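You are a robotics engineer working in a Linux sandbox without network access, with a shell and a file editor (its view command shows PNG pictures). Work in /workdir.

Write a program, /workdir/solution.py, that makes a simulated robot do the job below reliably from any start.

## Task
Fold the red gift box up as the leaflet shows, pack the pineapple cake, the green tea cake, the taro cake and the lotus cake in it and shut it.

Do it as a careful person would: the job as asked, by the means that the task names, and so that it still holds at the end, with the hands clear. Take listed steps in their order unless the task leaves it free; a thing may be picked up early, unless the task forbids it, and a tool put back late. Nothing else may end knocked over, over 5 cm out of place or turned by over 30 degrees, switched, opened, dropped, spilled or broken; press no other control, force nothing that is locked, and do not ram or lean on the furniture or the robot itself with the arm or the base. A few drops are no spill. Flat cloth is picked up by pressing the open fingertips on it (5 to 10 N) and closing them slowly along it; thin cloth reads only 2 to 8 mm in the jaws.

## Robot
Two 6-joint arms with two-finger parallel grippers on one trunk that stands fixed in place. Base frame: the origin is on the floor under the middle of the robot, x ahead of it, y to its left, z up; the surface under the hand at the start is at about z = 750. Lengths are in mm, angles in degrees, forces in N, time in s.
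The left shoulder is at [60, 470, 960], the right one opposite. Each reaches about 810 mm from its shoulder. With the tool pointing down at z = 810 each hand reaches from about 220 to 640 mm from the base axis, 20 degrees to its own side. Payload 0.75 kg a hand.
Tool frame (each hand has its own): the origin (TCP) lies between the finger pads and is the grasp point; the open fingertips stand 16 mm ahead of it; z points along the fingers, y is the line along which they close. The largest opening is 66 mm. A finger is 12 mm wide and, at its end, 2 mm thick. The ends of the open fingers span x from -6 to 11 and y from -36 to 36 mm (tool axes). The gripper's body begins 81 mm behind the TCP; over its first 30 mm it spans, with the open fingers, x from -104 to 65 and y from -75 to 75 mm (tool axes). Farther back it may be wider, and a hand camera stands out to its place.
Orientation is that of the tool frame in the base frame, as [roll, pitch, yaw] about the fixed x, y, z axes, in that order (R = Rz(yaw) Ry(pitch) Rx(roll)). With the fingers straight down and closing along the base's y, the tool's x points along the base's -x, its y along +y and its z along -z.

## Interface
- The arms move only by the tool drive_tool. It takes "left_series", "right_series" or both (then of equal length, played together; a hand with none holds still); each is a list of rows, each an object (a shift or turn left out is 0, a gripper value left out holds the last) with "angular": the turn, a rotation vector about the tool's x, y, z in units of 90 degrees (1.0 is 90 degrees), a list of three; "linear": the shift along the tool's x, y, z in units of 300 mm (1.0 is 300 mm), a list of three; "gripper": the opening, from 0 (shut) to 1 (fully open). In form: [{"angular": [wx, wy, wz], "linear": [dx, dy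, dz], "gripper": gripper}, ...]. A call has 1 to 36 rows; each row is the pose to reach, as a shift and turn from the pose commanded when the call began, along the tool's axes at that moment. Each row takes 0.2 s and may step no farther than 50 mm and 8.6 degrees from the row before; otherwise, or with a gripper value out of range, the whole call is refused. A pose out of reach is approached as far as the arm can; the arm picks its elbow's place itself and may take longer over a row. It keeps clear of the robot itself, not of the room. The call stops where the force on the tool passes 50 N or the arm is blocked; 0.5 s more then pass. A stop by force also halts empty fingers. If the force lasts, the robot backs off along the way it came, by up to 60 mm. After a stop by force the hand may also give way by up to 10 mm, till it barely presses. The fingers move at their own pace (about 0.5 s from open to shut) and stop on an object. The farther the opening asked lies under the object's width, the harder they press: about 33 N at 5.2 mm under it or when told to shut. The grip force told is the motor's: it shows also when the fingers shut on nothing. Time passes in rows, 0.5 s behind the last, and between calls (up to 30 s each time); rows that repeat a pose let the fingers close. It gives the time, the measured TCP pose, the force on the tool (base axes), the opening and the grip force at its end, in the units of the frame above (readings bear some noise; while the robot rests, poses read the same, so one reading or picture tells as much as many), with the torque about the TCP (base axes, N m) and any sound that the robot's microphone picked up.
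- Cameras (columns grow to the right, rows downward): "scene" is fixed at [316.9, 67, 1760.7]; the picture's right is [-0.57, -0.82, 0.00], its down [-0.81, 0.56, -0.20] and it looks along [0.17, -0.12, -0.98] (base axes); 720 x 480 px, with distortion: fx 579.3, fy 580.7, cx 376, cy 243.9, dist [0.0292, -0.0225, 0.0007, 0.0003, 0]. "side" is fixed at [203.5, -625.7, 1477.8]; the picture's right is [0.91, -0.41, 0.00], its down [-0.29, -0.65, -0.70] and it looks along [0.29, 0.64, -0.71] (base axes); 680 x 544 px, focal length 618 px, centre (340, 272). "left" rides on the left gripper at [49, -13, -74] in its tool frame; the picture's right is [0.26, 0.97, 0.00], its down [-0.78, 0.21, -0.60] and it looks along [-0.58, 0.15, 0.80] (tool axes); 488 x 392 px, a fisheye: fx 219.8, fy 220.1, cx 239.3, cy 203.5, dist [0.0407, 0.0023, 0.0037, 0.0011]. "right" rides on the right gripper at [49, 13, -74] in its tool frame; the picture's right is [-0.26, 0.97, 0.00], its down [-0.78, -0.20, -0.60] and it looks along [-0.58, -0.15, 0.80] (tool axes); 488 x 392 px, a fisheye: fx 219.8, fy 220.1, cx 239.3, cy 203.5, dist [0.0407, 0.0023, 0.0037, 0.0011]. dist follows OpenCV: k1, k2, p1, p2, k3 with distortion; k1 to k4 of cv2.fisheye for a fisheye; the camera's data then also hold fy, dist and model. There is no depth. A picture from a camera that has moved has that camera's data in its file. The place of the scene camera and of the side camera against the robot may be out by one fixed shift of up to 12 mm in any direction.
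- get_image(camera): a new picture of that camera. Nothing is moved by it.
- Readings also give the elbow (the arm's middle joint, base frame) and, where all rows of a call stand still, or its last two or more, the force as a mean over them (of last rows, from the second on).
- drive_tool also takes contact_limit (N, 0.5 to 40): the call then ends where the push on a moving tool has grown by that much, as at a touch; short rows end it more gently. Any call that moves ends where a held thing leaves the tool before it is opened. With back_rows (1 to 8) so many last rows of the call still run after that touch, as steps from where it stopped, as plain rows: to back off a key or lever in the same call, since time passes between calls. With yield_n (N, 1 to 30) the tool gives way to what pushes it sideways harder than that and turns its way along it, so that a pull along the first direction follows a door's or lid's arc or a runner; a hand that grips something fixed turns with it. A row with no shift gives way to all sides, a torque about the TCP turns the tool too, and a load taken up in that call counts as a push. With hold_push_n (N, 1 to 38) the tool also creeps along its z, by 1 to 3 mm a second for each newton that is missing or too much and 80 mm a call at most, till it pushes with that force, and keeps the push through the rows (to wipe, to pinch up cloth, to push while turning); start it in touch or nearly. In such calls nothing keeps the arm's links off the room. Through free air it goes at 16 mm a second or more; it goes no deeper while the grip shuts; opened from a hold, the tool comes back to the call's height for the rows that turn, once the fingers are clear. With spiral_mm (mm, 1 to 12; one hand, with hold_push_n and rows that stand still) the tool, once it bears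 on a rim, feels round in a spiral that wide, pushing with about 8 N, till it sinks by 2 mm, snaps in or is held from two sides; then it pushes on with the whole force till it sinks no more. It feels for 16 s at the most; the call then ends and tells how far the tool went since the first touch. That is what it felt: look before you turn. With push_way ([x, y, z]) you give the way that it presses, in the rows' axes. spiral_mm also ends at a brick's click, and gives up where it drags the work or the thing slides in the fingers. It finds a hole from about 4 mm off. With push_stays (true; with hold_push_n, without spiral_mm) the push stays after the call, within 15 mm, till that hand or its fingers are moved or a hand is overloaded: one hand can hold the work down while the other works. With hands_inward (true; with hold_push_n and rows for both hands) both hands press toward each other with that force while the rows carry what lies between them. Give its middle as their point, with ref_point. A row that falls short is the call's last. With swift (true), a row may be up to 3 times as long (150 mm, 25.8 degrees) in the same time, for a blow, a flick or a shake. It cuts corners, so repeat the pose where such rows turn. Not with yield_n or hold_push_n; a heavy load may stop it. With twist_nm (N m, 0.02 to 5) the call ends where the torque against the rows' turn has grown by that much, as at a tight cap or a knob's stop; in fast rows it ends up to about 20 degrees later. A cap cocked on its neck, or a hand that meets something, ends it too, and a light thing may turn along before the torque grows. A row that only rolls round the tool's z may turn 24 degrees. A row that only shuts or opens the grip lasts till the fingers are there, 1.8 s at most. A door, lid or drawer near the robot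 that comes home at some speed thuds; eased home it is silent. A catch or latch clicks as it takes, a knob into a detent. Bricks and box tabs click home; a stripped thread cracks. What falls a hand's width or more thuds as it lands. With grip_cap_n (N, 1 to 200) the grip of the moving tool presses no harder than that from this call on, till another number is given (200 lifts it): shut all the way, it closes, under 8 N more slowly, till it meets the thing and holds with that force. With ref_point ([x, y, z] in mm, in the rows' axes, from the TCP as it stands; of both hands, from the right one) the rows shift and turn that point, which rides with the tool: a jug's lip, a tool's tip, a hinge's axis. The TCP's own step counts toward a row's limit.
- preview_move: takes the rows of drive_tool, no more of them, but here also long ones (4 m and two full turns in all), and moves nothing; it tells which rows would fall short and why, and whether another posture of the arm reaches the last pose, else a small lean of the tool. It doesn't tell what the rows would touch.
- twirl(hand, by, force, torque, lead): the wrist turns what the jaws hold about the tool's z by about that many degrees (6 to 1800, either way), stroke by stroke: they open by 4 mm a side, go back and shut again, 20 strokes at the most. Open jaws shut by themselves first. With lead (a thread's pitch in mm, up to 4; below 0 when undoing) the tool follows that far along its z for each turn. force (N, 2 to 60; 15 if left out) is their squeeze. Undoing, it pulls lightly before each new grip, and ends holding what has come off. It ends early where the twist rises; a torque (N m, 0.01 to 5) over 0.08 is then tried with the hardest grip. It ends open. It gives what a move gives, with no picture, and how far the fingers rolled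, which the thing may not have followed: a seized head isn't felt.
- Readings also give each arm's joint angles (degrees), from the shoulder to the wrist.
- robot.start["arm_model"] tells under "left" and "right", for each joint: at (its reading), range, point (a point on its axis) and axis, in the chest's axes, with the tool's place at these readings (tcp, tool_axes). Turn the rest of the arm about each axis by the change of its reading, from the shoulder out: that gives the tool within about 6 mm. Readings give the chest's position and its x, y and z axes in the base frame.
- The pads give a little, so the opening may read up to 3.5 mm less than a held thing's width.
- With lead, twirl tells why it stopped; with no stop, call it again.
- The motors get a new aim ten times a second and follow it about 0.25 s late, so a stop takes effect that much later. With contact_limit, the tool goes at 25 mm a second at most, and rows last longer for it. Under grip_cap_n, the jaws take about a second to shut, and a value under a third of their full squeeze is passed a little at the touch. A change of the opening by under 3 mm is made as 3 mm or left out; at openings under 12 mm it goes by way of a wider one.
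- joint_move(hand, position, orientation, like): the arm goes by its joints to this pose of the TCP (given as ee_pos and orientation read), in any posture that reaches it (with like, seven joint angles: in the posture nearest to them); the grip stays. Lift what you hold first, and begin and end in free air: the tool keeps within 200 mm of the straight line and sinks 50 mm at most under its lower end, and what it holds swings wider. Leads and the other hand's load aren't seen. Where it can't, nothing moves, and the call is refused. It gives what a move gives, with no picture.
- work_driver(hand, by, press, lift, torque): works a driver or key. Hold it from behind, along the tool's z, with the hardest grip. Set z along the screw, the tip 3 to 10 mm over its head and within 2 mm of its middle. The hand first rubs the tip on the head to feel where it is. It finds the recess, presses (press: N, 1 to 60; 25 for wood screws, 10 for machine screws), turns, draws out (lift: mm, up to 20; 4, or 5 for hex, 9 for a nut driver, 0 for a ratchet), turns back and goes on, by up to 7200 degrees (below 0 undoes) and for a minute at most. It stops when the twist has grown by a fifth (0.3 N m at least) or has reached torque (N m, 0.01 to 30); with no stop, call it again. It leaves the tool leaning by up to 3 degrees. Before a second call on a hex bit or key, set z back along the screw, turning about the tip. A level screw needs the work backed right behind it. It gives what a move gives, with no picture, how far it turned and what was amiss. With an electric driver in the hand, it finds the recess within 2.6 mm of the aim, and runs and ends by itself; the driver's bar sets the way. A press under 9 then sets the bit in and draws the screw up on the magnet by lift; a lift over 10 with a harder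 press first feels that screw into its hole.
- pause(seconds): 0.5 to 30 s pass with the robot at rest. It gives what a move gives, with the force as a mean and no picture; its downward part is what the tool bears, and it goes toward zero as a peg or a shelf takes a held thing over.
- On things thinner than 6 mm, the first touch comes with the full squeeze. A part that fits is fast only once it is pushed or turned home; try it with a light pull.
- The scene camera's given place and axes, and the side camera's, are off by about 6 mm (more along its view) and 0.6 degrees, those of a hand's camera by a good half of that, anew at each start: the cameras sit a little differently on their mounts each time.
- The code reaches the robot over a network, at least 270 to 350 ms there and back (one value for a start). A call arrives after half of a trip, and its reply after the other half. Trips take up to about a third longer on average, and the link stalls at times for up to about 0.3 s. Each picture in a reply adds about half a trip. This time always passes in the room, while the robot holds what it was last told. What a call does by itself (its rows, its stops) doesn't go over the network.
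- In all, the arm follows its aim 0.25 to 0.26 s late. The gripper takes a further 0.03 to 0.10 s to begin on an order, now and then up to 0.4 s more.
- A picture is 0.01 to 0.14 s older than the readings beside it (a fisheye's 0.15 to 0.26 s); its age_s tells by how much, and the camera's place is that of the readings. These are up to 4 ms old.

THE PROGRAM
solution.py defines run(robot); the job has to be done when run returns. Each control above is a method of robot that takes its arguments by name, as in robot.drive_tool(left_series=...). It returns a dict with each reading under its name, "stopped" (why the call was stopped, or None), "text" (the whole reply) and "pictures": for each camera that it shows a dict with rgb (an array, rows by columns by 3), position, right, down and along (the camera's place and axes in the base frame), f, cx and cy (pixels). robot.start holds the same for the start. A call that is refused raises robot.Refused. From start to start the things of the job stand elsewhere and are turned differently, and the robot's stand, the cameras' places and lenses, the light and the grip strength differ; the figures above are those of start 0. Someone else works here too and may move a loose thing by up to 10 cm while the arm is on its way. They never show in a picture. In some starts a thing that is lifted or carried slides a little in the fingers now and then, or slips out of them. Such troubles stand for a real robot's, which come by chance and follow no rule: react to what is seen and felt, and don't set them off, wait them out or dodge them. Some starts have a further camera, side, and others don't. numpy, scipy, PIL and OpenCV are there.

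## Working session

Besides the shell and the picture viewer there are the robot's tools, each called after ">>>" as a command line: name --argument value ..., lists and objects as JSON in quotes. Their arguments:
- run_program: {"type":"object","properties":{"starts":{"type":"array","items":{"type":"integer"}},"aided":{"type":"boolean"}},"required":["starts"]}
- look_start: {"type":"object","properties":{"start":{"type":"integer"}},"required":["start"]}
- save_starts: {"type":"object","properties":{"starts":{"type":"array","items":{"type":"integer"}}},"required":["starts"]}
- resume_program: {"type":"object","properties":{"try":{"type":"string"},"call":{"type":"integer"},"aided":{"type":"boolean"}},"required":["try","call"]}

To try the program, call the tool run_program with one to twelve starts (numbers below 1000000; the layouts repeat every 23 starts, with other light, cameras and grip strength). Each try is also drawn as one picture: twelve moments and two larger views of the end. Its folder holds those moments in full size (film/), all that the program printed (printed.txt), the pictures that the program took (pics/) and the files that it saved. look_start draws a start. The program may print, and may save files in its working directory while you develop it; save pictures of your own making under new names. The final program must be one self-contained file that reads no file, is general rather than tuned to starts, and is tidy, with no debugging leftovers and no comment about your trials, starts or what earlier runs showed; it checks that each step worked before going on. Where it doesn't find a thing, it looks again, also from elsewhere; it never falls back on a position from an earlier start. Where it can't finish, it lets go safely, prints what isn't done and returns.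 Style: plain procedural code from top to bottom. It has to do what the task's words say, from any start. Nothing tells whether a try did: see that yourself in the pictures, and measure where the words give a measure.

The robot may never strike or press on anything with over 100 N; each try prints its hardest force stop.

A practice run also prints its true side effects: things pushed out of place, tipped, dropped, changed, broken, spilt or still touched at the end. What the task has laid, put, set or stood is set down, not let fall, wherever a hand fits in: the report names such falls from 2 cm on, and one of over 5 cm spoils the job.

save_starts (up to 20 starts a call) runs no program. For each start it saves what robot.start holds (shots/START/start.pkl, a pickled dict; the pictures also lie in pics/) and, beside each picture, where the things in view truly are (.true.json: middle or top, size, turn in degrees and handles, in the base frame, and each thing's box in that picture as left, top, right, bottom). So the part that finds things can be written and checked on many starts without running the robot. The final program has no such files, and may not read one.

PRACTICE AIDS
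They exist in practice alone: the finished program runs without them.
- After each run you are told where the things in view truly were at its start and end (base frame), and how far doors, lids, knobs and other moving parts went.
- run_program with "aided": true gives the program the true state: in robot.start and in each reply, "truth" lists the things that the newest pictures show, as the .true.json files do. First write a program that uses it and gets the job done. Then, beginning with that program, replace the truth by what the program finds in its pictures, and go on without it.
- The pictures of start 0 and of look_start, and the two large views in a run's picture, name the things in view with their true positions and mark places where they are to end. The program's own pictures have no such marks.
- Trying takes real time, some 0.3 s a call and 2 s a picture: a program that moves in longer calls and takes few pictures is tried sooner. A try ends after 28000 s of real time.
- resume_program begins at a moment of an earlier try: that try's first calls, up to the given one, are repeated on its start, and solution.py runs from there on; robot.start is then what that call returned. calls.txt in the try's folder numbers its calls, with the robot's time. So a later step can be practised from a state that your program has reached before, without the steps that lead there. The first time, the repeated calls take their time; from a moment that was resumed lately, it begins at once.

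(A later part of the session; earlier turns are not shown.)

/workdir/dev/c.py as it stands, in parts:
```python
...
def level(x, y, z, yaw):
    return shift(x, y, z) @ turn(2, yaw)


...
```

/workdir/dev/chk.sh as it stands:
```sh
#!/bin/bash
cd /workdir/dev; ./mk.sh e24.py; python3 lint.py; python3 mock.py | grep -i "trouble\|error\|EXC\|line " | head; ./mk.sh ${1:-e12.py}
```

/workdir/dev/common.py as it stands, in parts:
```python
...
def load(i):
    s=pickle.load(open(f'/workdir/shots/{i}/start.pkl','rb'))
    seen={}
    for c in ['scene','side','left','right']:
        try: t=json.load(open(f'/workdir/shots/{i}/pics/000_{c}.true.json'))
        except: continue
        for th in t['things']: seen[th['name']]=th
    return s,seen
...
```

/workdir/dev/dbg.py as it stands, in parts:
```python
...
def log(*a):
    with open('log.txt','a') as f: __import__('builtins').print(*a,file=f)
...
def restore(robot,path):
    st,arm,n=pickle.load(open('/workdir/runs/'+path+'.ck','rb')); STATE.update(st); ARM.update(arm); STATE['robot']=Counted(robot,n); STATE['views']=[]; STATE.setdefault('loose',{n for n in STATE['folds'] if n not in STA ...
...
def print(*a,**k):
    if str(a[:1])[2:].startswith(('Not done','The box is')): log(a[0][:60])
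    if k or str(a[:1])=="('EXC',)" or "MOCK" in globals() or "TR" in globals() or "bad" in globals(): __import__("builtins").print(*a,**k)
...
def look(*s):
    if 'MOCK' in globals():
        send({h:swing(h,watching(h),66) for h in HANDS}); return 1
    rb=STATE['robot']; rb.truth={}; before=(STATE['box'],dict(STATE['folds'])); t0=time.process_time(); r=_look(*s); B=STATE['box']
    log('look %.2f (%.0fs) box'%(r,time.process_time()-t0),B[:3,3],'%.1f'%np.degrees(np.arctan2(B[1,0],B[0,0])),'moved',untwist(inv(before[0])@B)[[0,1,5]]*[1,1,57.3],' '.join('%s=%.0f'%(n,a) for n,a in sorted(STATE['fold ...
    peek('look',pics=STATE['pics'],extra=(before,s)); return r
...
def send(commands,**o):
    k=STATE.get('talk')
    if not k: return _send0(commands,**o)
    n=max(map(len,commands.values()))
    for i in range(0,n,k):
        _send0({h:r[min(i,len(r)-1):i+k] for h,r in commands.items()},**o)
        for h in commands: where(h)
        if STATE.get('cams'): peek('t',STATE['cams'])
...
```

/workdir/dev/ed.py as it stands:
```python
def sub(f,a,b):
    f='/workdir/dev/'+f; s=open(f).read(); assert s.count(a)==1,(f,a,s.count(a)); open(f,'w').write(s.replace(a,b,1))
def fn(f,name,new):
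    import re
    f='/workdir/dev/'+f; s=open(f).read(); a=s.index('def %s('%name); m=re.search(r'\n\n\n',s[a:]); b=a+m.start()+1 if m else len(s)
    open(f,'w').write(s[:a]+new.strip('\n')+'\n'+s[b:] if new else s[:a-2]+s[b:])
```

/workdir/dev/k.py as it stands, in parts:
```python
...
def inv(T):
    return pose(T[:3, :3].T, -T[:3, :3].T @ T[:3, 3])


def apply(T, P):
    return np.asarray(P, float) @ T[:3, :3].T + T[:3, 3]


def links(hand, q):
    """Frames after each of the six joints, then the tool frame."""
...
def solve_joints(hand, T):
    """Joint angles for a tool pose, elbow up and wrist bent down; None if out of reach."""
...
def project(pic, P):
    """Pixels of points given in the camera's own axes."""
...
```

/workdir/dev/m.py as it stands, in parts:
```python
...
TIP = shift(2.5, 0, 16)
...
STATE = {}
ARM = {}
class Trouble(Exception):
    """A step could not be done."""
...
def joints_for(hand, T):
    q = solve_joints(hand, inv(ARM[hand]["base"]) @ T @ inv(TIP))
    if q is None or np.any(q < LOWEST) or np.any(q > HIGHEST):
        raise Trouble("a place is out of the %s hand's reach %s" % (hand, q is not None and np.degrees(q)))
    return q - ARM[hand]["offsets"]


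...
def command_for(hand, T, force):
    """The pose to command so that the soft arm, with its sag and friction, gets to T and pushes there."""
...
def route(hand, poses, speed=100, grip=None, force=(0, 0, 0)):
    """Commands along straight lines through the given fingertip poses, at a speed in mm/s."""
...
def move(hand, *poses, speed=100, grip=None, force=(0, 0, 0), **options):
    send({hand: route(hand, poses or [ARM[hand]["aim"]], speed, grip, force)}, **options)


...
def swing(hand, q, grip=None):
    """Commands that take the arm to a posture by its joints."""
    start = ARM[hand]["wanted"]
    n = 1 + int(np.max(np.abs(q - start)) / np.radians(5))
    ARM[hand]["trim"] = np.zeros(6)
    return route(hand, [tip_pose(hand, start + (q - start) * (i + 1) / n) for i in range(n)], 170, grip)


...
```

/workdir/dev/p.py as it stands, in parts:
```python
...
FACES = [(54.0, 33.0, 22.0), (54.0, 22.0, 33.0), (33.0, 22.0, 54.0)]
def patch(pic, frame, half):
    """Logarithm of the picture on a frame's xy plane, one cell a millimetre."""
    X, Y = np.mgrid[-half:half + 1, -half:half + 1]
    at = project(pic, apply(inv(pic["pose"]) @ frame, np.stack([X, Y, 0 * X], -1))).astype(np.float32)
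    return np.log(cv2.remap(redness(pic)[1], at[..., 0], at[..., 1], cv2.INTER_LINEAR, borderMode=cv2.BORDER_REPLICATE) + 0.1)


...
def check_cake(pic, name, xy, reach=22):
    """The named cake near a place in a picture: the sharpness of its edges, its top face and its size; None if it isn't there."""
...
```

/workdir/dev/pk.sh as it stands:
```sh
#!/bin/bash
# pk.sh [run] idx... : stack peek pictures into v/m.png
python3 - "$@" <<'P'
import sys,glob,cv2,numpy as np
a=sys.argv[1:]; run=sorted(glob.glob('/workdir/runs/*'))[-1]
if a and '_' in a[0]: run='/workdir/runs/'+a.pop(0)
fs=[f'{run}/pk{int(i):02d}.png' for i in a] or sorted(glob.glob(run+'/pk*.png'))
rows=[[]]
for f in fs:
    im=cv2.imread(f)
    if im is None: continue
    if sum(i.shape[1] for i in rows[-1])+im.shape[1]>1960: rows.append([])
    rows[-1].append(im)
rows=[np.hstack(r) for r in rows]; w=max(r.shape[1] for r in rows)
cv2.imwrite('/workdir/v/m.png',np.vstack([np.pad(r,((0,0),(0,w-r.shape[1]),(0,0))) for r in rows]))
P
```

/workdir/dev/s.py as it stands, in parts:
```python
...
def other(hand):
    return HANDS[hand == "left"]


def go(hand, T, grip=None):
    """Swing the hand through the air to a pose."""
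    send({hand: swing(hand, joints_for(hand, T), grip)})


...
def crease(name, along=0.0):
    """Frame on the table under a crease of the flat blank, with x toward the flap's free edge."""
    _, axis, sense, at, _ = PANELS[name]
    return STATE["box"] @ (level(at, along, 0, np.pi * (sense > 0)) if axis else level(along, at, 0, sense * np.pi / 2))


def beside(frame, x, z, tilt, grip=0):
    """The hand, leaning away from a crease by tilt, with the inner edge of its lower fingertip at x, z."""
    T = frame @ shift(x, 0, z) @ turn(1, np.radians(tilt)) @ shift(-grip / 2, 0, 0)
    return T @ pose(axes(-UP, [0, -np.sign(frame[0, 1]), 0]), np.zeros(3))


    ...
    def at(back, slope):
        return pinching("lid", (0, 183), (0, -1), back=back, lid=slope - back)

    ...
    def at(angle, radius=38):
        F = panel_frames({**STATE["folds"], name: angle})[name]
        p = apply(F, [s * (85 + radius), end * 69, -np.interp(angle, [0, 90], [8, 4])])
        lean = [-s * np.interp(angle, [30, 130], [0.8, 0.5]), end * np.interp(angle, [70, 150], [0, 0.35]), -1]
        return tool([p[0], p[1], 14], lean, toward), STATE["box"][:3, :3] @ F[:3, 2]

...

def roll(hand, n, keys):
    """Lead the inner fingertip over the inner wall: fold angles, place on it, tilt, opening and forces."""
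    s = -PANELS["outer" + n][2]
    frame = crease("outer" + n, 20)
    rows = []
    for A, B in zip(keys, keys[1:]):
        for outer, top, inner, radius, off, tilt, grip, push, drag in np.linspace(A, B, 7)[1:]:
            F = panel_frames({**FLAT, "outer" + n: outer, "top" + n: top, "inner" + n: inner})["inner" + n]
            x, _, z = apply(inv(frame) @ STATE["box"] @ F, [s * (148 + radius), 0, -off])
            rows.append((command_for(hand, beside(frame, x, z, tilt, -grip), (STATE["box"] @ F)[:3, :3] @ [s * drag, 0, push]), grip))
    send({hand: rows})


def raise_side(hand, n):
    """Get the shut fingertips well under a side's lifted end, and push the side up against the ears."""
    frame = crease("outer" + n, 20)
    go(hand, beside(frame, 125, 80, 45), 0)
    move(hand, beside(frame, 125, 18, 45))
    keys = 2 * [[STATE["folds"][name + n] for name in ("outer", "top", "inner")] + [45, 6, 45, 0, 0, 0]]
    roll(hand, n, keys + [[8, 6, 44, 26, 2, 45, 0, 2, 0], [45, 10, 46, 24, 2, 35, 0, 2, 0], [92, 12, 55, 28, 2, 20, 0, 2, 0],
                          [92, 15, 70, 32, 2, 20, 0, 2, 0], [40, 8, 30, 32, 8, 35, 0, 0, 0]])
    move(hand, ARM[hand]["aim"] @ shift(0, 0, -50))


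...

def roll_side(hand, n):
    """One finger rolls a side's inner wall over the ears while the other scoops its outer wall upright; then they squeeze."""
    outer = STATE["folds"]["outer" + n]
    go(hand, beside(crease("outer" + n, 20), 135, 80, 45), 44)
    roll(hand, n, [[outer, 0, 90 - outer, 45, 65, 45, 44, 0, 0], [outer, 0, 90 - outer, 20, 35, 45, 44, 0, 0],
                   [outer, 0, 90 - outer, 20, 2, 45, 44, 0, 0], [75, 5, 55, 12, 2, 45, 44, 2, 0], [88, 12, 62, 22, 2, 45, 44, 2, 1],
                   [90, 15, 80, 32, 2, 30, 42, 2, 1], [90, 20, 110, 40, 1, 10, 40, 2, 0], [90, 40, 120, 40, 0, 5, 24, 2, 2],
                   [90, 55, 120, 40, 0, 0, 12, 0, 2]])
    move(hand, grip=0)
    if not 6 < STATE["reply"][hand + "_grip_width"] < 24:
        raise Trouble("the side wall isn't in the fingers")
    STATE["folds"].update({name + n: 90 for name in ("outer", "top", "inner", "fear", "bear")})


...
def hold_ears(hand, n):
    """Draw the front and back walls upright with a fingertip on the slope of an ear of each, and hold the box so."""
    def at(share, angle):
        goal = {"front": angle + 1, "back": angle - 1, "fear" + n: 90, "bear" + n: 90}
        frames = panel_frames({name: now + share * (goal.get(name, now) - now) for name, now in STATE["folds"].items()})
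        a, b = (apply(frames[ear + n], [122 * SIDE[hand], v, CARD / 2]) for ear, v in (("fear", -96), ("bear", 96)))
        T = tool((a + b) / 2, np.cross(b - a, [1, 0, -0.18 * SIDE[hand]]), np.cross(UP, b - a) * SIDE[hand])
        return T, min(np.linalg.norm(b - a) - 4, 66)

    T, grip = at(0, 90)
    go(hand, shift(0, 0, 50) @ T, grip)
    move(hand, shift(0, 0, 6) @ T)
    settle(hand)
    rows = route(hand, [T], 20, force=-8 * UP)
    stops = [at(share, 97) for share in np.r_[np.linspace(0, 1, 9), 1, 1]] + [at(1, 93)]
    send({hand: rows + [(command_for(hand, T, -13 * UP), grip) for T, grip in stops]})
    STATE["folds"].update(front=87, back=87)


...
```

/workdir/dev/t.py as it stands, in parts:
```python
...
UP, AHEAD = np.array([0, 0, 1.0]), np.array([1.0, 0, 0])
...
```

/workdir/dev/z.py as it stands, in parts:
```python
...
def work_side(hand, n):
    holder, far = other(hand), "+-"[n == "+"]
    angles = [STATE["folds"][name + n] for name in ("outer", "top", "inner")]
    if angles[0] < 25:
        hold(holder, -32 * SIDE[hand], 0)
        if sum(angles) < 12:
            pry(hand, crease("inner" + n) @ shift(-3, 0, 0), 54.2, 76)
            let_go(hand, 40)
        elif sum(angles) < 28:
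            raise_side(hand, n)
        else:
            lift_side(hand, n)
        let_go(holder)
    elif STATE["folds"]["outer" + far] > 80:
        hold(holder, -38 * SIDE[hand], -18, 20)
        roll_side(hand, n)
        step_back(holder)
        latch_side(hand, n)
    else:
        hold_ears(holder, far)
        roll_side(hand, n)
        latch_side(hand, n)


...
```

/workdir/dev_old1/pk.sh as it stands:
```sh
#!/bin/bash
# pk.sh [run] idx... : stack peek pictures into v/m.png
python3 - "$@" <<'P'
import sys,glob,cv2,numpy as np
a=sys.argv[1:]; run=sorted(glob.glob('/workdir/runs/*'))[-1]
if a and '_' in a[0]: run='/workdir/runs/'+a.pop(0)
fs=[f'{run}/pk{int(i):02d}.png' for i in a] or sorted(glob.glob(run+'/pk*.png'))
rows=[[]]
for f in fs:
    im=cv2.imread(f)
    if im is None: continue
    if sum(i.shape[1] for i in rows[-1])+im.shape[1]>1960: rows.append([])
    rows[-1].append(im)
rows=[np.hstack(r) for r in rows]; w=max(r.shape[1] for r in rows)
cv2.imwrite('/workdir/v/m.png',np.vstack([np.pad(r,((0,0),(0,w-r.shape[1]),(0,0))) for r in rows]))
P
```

```bash
cd /workdir/dev; cut -c1-230 ../runs/095_start12/log.txt | head -5; grep "^look" ../runs/094_start12/log.txt | sed -n 14,15p | cut -c1-260; ./pk.sh 095_start12 0 2 4
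```

```text
look 0.83 (0s) box [405.5   0.7 745.6] 90.6 moved [ 0.  -0.1  0. ] back=67 bear+=93 bear-=86 fear+=82 fear-=81 front=72 inner+=26 lid=-47 outer+=43 tuck=-5
#0 look: bear+=85 bear-=84 fear-=79 inner+=26 outer+=43 | box 404 0 747 91 t0
    l at [222.3  20.4  82. ] aim [223.3  20.   80. ] F [1.7 4.  0.7] w 44.0
#1 t: back=85 bear-=85 fear-=84 front=89 | box 404 0 747 91 t0
    l at [223.9  19.8  80.1] aim [223.3  20.   80. ] F [1.  2.4 2. ] w 44.0
look 0.83 (0s) box [406.2   0.1 745.6] 90.1 moved [-0.  -0.1  0. ] back=67 bear+=93 bear-=89 fear+=82 fear-=82 front=73 inner+=34 lid=-46 tuck=-5
look 0.83 (0s) box [405.4   0.6 745.6] 90.6 moved [0.5 0.8 0.4] back=67 bear+=93 bear-=87 fear+=81 fear-=81 front=72 inner+=26 lid=-47 outer+=43 tuck=-5
```

View /workdir/v/m.png

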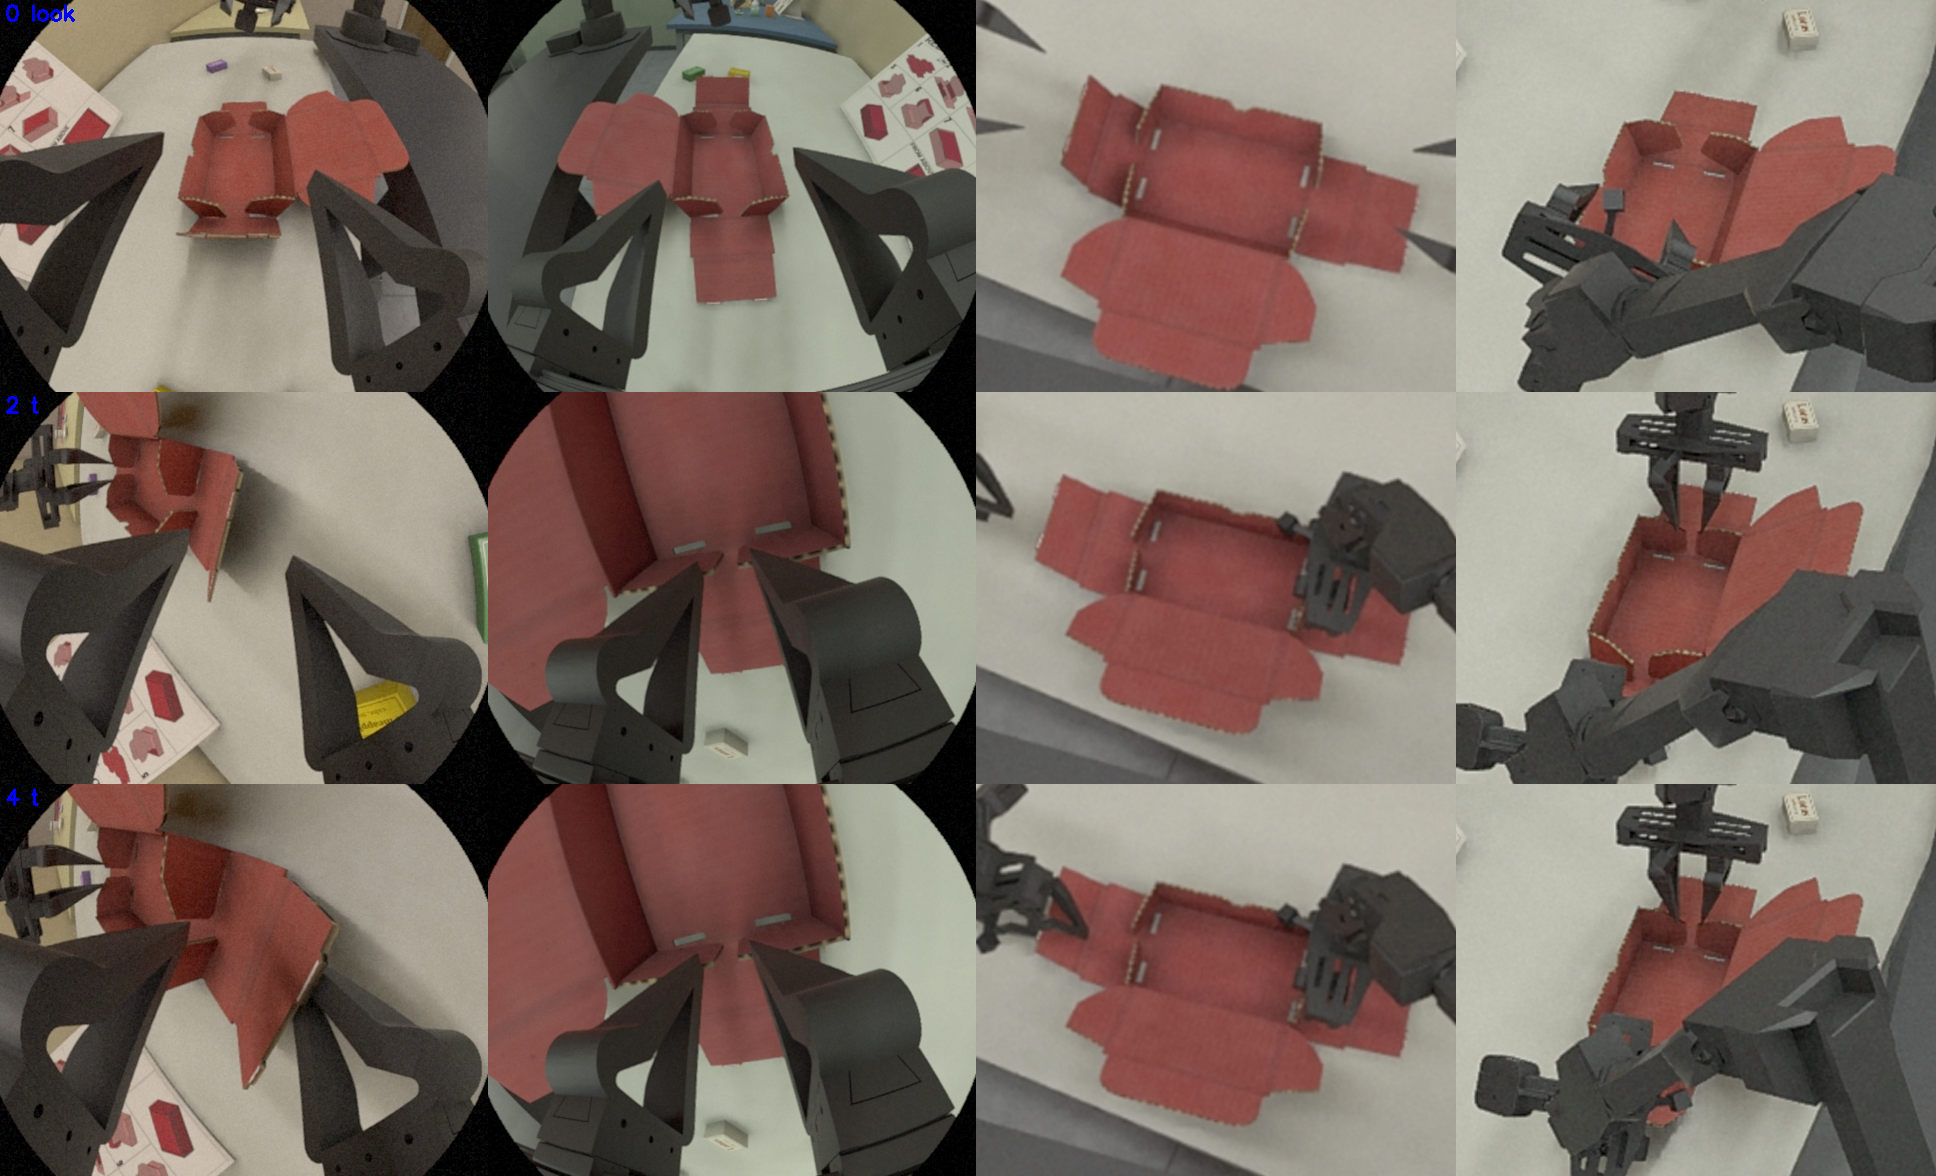

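```bash
cd /workdir/dev; cat > an14.py <<'E'
import pickle,sys
exec(''.join(open(f+'.py').read() for f in 'kbmcvtsplz'))
np.set_printoptions(suppress=True,linewidth=200,precision=0)
st,arm,n=pickle.load(open('/workdir/runs/094_start12/317.ck','rb')); STATE.update(st); ARM.update(arm)
h='left'; B=STATE['box']
T=beside(crease("outer+",20),135,80,45)
print(np.degrees(ARM[h]['wanted']),np.degrees(joints_for(h,T)))
for C,g in swing(h,joints_for(h,T),44)[::3]:
    M=inv(B)@ARM[h]['base']@links(h,solve_joints(h,C)+ARM[h]['offsets'])[6]@TIP
    print(apply(M,[[0,22,0],[0,-22,0],[-107,0,-108],[63,0,-85]]).ravel())
for k in range(4):
    T=pickle.load(open('/workdir/runs/095_start12/pk%02d.pkl'%k,'rb'))[1]
    print([(n[13:],t['now'],t['centre']) for n,t in T.items() if 'right' in n and ('outer' in n or 'inner' in n or 'top' in n)])
E
python3 an14.py
```

```text
[ 17.  11. 126.  95.  59.  28.] [ 15.  20. 124.  73.  47. -39.]
[179.  33. 168. 171.  -4. 191. 315. -36. 147. 226.  54. 263.]
[223.  20.  89. 196.   9. 122. 310. -87. 158. 263.  78. 171.]
[238.  14.  68. 207.  15.  99. 300. -91. 162. 283.  78. 142.]
[('right inner wall', 26.2, [403.0, 142.0, 812.0]), ('right wall top', -0.3, [403.0, 130.0, 785.0]), ('right outer wall', 42.6, [403.0, 108.0, 765.0])]
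[('right inner wall', 26.2, [402.0, 166.0, 780.0]), ('right wall top', -0.3, [402.0, 143.0, 762.0])]
[('right inner wall', 26.2, [402.0, 166.0, 780.0]), ('right wall top', -0.3, [402.0, 143.0, 762.0])]
[('right inner wall', 26.2, [402.0, 166.0, 780.0]), ('right wall top', -0.3, [402.0, 143.0, 762.0]), ('right outer wall', 15.0, [403.0, 114.0, 754.0])]
```

```bash
cd /workdir/dev
python3 - <<'E'
from ed import *
sub('s.py','''def roll(hand, n, keys):
    """Lead the inner fingertip over the inner wall: fold angles, place on it, tilt, opening and forces."""''','''def rolling(hand, n, keys):
    """Commands that lead the inner fingertip over the inner wall. Keys: fold angles, place on it, tilt, opening and forces."""''')
sub('s.py','''[s * drag, 0, push]), grip))
    send({hand: rows})''','''[s * drag, 0, push]), grip))
    return rows''')
sub('s.py','''    roll(hand, n, keys + [[8, 6, 44, 26, 2, 45, 0, 2, 0], [45, 10, 46, 24, 2, 35, 0, 2, 0], [92, 12, 55, 28, 2, 20, 0, 2, 0],
                          [92, 15, 70, 32, 2, 20, 0, 2, 0], [40, 8, 30, 32, 8, 35, 0, 0, 0]])''','''    keys += [[8, 6, 44, 26, 2, 45, 0, 2, 0], [45, 10, 46, 24, 2, 35, 0, 2, 0], [92, 12, 55, 28, 2, 20, 0, 2, 0],
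             [92, 15, 70, 32, 2, 20, 0, 2, 0], [40, 8, 30, 32, 8, 35, 0, 0, 0]]
    send({hand: rolling(hand, n, keys)})''')
fn('s.py','roll_side','''def roll_side(hand, n, squaring=()):
    """One finger rolls a side's inner wall over the ears while the other scoops its outer wall upright; then they squeeze.

    The other hand's commands for squaring the walls are played once the outer wall is steep enough to guide the ears."""
    outer = STATE["folds"]["outer" + n]
    go(hand, beside(crease("outer" + n, 20), 135, 80, 45), 44)
    rows = rolling(hand, n, [
        [outer, 0, 90 - outer, 45, 65, 45, 44, 0, 0], [outer, 0, 90 - outer, 20, 35, 45, 44, 0, 0],
        [outer, 0, 90 - outer, 20, 2, 45, 44, 0, 0], [75, 5, 55, 12, 2, 45, 44, 2, 0], [88, 12, 62, 22, 2, 45, 44, 2, 1],
        [90, 15, 80, 32, 2, 30, 42, 2, 1], [90, 20, 110, 40, 1, 10, 40, 2, 0], [90, 40, 120, 40, 0, 5, 24, 2, 2],
        [90, 55, 120, 40, 0, 0, 12, 0, 2]])
    send({hand: rows[:13]})
    if squaring:
        send({hand: 6 * rows[12:13] + rows[13:15], other(hand): squaring})
    send({hand: rows[14:]})
    move(hand, grip=0)
    if not 7 < STATE["reply"][hand + "_grip_width"] < 24:
        raise Trouble("the side wall isn't in the fingers")
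    STATE["folds"].update({name + n: 90 for name in ("outer", "top", "inner", "fear", "bear")})
''')
sub('s.py','''    """Draw the front and back walls upright with a fingertip on the slope of an ear of each, and hold the box so."""''',
'''    """Hold the box with a fingertip on the slope of each ear; gives the commands that draw the ears' walls upright."""''')
sub('s.py','''    rows = route(hand, [T], 20, force=-8 * UP)
    stops = [at(share, 97) for share in np.r_[np.linspace(0, 1, 9), 1, 1]] + [at(1, 93)]
    send({hand: rows + [(command_for(hand, T, -13 * UP), grip) for T, grip in stops]})
    STATE["folds"].update(front=87, back=87)''','''    move(hand, T, speed=20, force=-8 * UP)
    stops = [at(share, 97) for share in np.r_[np.linspace(0, 1, 9), 1, 1]] + [at(1, 93)]
    STATE["folds"].update(front=87, back=87)
    return [(command_for(hand, T, -13 * UP), grip) for T, grip in stops]''')
sub('z.py','''        hold_ears(holder, far)
        roll_side(hand, n)
''','''        roll_side(hand, n, hold_ears(holder, far))
''')
E
cat >> dbg.py <<'E'
_latch=latch_side
def latch_side(hand,n):
    log('>> w',STATE['reply'][hand+'_grip_width']); _latch(hand,n)
E
cat > e27.py <<'E'
def main(robot):
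    restore(robot,'094_start12/317')
    look("outer+ inner+","front","back")
    sq=hold_ears('right','-')
    STATE['talk']=13; STATE['cams']=('left','right','scene','side')
    try: roll_side('left','+',sq)
    finally: STATE['talk']=0
E
./chk.sh e27.py
```

```text
undefined set() unused set()
choose_grasp unused {'size'}
```

>>> resume_program --try "094_start12" --call 317 --aided true

```text
start 12: the program ran to its end; ended at 670 s after 43 calls; force stops 0; side effects: gift box left front ear is still touched; gift box left back ear is still touched; gift box right side is still touched; gift box right inner is still touched; picture: runs/096_start12/film.png
truly, at the start (base frame, mm): red gift box middle [402.0, 71.0, 747.0], turned -165.0 degrees; pineapple cake middle [416.0, 259.0, 757.0], turned -19.0 degrees; red gift box inside top [403.0, 67.0, 749.0], turned -165.0 degrees; green tea cake middle [322.0, 255.0, 757.0], turned -136.0 degrees; taro cake middle [494.0, -397.0, 757.0], turned 37.0 degrees; lotus cake middle [283.0, -105.0, 757.0], turned 113.0 degrees; red gift box front wall middle [381.0, 149.0, 747.0], turned to 0.0 degrees (shut 90.0, open 0.0); red gift box right back ear middle [318.0, -34.0, 747.0], turned to 0.0 degrees (shut 90.0, open 0.0); red gift box right lid wing middle [351.0, -109.0, 747.0], turned to 0.0 degrees (shut 90.0, open 0.0); red gift box left front ear middle [485.0, 176.0, 747.0], turned to -0.0 degrees (shut 90.0, open 0.0); red gift box right front ear middle [276.0, 119.0, 747.0], turned to -0.0 degrees (shut 90.0, open 0.0); red gift box right wall top middle [262.0, 33.0, 747.0], turned to 0.0 degrees (shut 90.0, open 0.0); red gift box right inner wall middle [234.0, 25.0, 747.0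], turned to 0.0 degrees (shut 90.0, open 0.0); red gift box right outer wall middle [291.0, 41.0, 747.0], turned to -0.0 degrees (shut 90.0, open 0.0); red gift box left outer wall middle [513.0, 102.0, 747.0], turned to -0.0 degrees (shut 90.0, open 0.0); red gift box back wall middle [423.0, -7.0, 747.0], turned to -0.0 degrees (shut 90.0, open 0.0)
truly, at the end (base frame, mm): red gift box middle [404.0, 0.0, 747.0], turned 91.0 degrees; pineapple cake middle [458.0, 335.0, 757.0], turned -19.0 degrees; red gift box inside top [400.0, 0.0, 749.0], turned 91.0 degrees; green tea cake middle [338.0, 336.0, 757.0], turned -135.0 degrees; taro cake middle [494.0, -397.0, 757.0], turned 37.0 degrees; lotus cake middle [340.0, -337.0, 757.0], turned 113.0 degrees; red gift box right inner wall middle [403.0, 82.0, 778.0], turned to 122.6 degrees (shut 90.0, open 0.0); red gift box right back ear middle [372.0, 85.0, 773.0], turned to 89.9 degrees (shut 90.0, open 0.0); red gift box right outer wall middle [403.0, 88.0, 774.0], turned to 90.6 degrees (shut 90.0, open 0.0); red gift box right wall top middle [403.0, 85.0, 802.0], turned to 56.7 degrees (shut 90.0, open 0.0); red gift box left back ear middle [374.0, -87.0, 773.0], turned to 86.5 degrees (shut 90.0, open 0.0); red gift box left front ear middle [436.0, -86.0, 773.0], turned to 86.2 degrees (shut 90.0, open 0.0); red gift box left outer wall middle [405.0, -115.0, 747.0], turned to 0.0 degrees (shut 90.0, open 0.0); red gift box left wall top middle [406.0, -145.0, 747.0], turned to 0.2 degrees (shut 90.0, open 0.0); red gift box back wall middle [349.0, 0.0, 774.0], turned to 88.5 degrees (shut 90.0, open 0.0); red gift box right lid wing middle [307.0, 95.0, 835.0], turned to -0.4 degrees (shut 90.0,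 open 0.0)
truly, parts that move: red gift box front wall turns from 90 (shut) to 0 (open) degrees: 0 at the start, 0 to 71.5 on the way, 71.4 at the end; red gift box right back ear turns from 90 (shut) to 0 (open) degrees: 0 at the start, 0 to 90.2 on the way, 89.9 at the end; red gift box right lid wing turns from 90 (shut) to 0 (open) degrees: 0 at the start, -0.4 to 0 on the way, -0.4 at the end; red gift box left front ear turns from 90 (shut) to 0 (open) degrees: -0 at the start, -0 to 87.1 on the way, 86.2 at the end; red gift box right front ear turns from 90 (shut) to 0 (open) degrees: -0 at the start, -0 to 90 on the way, 90 at the end; red gift box right wall top turns from 90 (shut) to 0 (open) degrees: 0 at the start, -0.3 to 56.7 on the way, 56.7 at the end; red gift box right inner wall turns from 90 (shut) to 0 (open) degrees: 0 at the start, 0 to 136 on the way, 122.6 at the end; red gift box right outer wall turns from 90 (shut) to 0 (open) degrees: -0 at the start, -0 to 90.6 on the way, 90.6 at the end
```

```bash
cd /workdir/dev; cut -c1-130 ../runs/096_start12/log.txt | sed 's/aim \[[^]]*\]//' | tail -22; cat > an15.py <<'E'
import pickle,sys,glob
exec(''.join(open(f+'.py').read() for f in 'kbmcvtsplz'))
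ims=[]
for f in sorted(glob.glob('/workdir/runs/086_start1/near*.pkl'),key=lambda s:int(s.split('near')[1][:-4]))[4:8]:
    pic,name,xy,B,T=pickle.load(open(f,'rb')); STATE['box']=B
    r=check_cake(pic,name,xy); t=T[name+' cake']; g=check_cake(pic,name,np.array(t['centre'][:2])+[1,0],4)
    print(r[0],g and g[0])
    im=cv2.resize(pic['rgb'],None,fx=2,fy=2,interpolation=cv2.INTER_CUBIC)
    s=r[2]; P=project(pic,apply(inv(pic['pose'])@r[1],[[a*s[0]/2,b*s[1]/2,0] for a,b in((1,1),(1,-1),(-1,-1),(-1,1))]))
    cv2.polylines(im,[np.int32(P*2)],True,(0,0,255),1); ims.append(im[150:560,240:720])
cv2.imwrite('../v/m.png',np.hstack(ims)[...,::-1])
E
python3 an15.py
```

```text
look 0.83 (0s) box [405.5   0.7 745.6] 90.6 moved [ 0.  -0.1  0. ] back=67 bear+=93 bear-=86 fear+=82 fear-=81 front=72 inner+=27 
#0 look: bear+=85 bear-=84 fear-=79 inner+=26 outer+=43 | box 404 0 747 91 t0
    l at [224.4  18.   80. ]  F [0.9 2.9 1.8] w 44.0
#1 t: back=68 front=71 | box 404 0 747 91 t0
    l at [145.   19.4  51.1]  F [ 2.4  2.2 -1.7] w 43.9
#2 t: fear+=78 outer+=54 | box 404 0 747 91 t0
    l at [130.8  21.4  54.1]  F [3.4 3.5 3.2] w 43.9
    r at [-85.2   1.5  44. ]  F [ 2.6 -3.1  9.9] w 24.4
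#3 t: bear-=87 fear+=87 fear-=87 inner+=30 outer+=65 | box 404 0 747 91 t0
    l at [79.8 18.4 54.8]  F [ 3.2 -0.3 -0.2] w 44.0
#4 t: bear+=90 fear+=90 inner+=64 outer+=90 top+=12 | box 404 0 747 91 t0
    l at [76.8 18.6 27.3]  F [4.  3.8 4.7] w 27.8
#5 t: back=88 inner+=136 top+=9 | box 404 0 747 91 t0
    l at [80.4 18.8 24.6]  F [5.9 4.7 8.7] w 17.4
#6 t: inner+=131 top+=35 | box 404 0 747 91 t0
    l at [83.9 18.5 23.7]  F [3.3 1.7 7.6] w 10.7
#7 t: inner+=123 top+=56 | box 404 0 747 91 t0
CHECKPOINT end call 360
0.047190152 0.039227255
0.06748558 0.059109446
0.04879371 0.06144613
0.08924791 0.08998339
```

View /workdir/v/m.png

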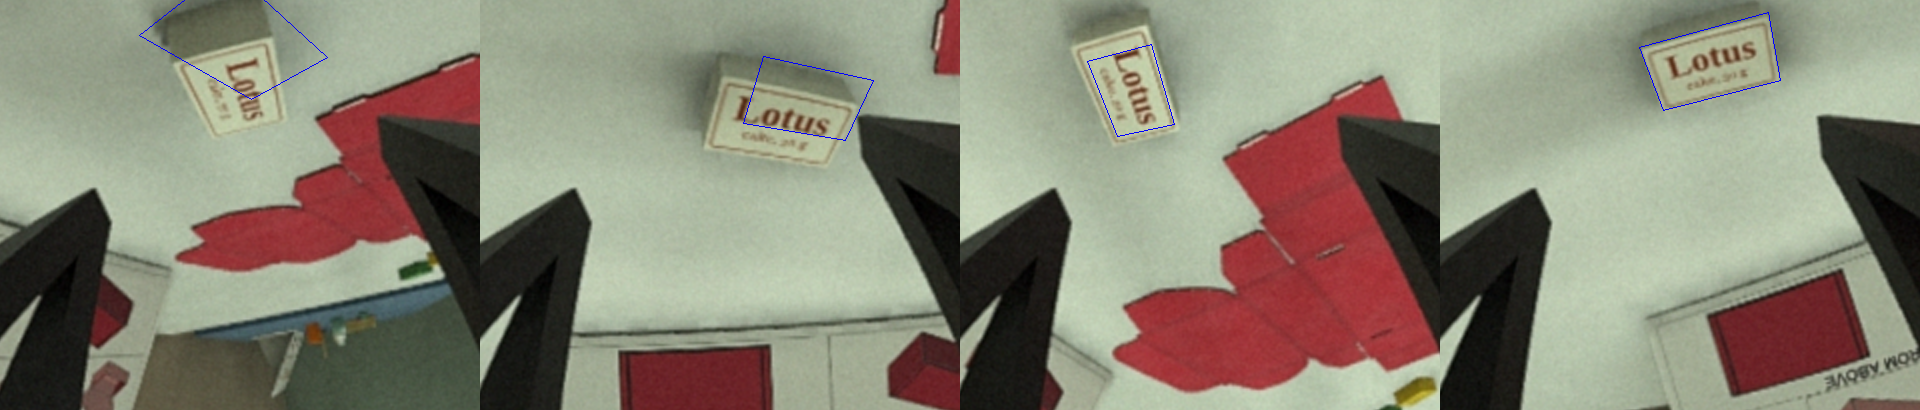

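```bash
cd /workdir/dev; cat > an16.py <<'E'
import pickle,sys,glob
exec(''.join(open(f+'.py').read() for f in 'kbmcvtsplz'))
cv2.setNumThreads(1)
def score_map(pic,xy,size,yaw,mode,reach=22):
    a, b, half = int(size[0]), int(size[1]), reach + 32
    frame = level(*xy, STATE["box"][2, 3] + size[2], np.radians(yaw))
    image0 = cv2.GaussianBlur(patch(pic, frame, half), (0, 0), 0.8)
    out=[]
    for lum,seg in mode:
        image=image0-(1-lum)*image0.mean(2,keepdims=True)
        la,lb=(a-4)//seg|1,(b-4)//seg|1
        ends = np.linalg.norm(cv2.blur(np.gradient(image, axis=0), (lb, 1)), axis=2)
        sides = np.linalg.norm(cv2.blur(np.gradient(image, axis=1), (1, la)), axis=2)
        offs=np.arange(seg)-(seg-1)/2
        edges = [np.roll(ends, (k,int(round(o*lb))), (0,1)) for k in (a // 2, a // 2 - a) for o in offs] + [np.roll(sides, (int(round(o*la)),k), (0,1)) for k in (b // 2, b // 2 - b) for o in offs]
        out.append((len(edges) / np.sum(1 / (np.array(edges) + 1e-6), 0))[32:-32, 32:-32])
    return frame,out
modes=[(1,1),(1,2),(1,3),(.3,1),(.3,2),(.3,3),(.15,3)]
res=[]
files=sorted(glob.glob('/workdir/runs/0[89]*/near*.pkl'))
for k,f in enumerate(files):
    pic,name,xy,B,T=pickle.load(open(f,'rb')); STATE['box']=B
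    t=T.get(name+' cake')
    if not t or np.abs(np.array(t['centre'][:2])-xy).max()>16 or (name!='lotus' and k%4): continue
    good=np.zeros(len(modes)); bad=np.zeros(len(modes)); err=np.zeros(len(modes))
    for size in FACES:
      for yaw in range(0,180,5):
        fr,maps=score_map(pic,xy,size,yaw,modes)
        X,Y=np.mgrid[-22:23,-22:23]; P=apply(fr,np.stack([X,Y+.5,0*X],-1))[...,:2]
        d=np.linalg.norm(P-t['centre'][:2],axis=2)
        ok=(d<8)&(abs((yaw-t['yaw']+90)%180-90)<12)&(size==FACES[0])
        for i,m in enumerate(maps):
            m=m*(1 if size==FACES[0] else .6)
            if (m*ok).max()>good[i]: good[i]=(m*ok).max(); err[i]=d.ravel()[(m*ok).argmax()]
            bad[i]=max(bad[i],(m*~ok).max())
    res.append((name,good,good/bad,err))
np.set_printoptions(suppress=True,linewidth=200,precision=3)
for g in (lambda n:n=='lotus',lambda n:n!='lotus'):
    R=[r for r in res if g(r[0])]; print(len(R))
    print('score min',np.min([r[1] for r in R],0)); print('ratio',np.percentile([r[2] for r in R],[0,10,50],axis=0)); print('err',np.percentile([r[3] for r in R],[50,100],axis=0))
E
time python3 an16.py
```

```text
47
score min [0.037 0.033 0.035 0.021 0.021 0.02  0.017]
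ratio [[0.596 0.603 0.618 0.592 0.606 0.616 0.618]
 [0.761 0.763 0.728 0.938 1.087 0.991 1.113]
 [1.111 1.072 1.123 1.393 1.599 1.55  1.704]]
err [[2.847 2.694 3.606 2.5   2.5   2.5   2.385]
 [7.848 7.848 7.848 7.93  7.93  7.93  7.93 ]]
17
score min [0.085 0.084 0.086 0.051 0.05  0.052 0.042]
ratio [[0.989 0.961 1.004 1.    1.004 0.998 1.003]
 [1.042 1.021 1.039 1.029 1.029 1.04  1.052]
 [1.37  1.37  1.429 1.62  1.607 1.732 1.842]]
err [[3.976 3.784 3.976 3.784 3.784 3.976 3.976]
 [7.065 7.276 7.276 7.808 7.808 7.808 7.808]]
real	0m39.037s
user	0m38.739s
sys	0m0.092s
```

```bash
cd /workdir/dev; python3 - <<'E'
s=open('an16.py').read()
s=s.replace("modes=[(1,1),(1,2),(1,3),(.3,1),(.3,2),(.3,3),(.15,3)]","modes=[(1,1),(.2,1),(.2,2),(.1,1),(.1,2),(0,1),(0,2)]")
s=s.replace("    res.append(","    if (good/bad)[4]<1.2: print(f[14:],name,t['centre'],t.get('size'),t.get('tilt'),(good/bad).round(2),err.round(1)[4])\n    res.append(")
s=s.replace("bad[i]=max(bad[i],(m*~ok).max())","bad[i]=max(bad[i],(m*~((d<11)&(abs((yaw-t['yaw']+90)%180-90)<12)&(size==FACES[0]))).max())")
open('an16.py','w').write(s)
E
python3 an16.py
```

```text
086_start1/near202.pkl lotus [570.0, -81.0, 765.0] [54.0, 33.0, 22.0] 0 [1.18 0.93 1.24 0.78 1.05 0.59 0.78] 1.8
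086_start2/near373.pkl lotus [482.0, -300.0, 752.0] [54.0, 33.0, 22.0] 0 [0.68 0.64 0.68 0.7  0.69 0.86 0.87] 7.6
47
score min [0.037 0.019 0.019 0.014 0.013 0.012 0.009]
ratio [[0.684 0.644 0.679 0.697 0.69  0.593 0.778]
 [0.761 0.954 1.38  0.891 1.514 0.773 0.981]
 [1.296 1.551 1.807 1.336 1.711 0.983 1.403]]
err [[2.847 2.286 2.283 2.385 2.283 2.552 2.552]
 [7.848 7.93  7.93  7.955 7.93  7.996 7.996]]
17
score min [0.085 0.047 0.046 0.036 0.035 0.031 0.03 ]
ratio [[1.166 1.612 1.638 1.543 1.654 1.454 1.541]
 [1.279 1.693 1.744 1.664 1.753 1.649 1.758]
 [1.652 1.855 1.856 1.913 2.001 1.907 2.048]]
err [[3.976 3.976 3.976 3.976 3.976 4.991 4.031]
 [7.065 7.808 7.808 7.808 7.808 7.808 7.808]]
```

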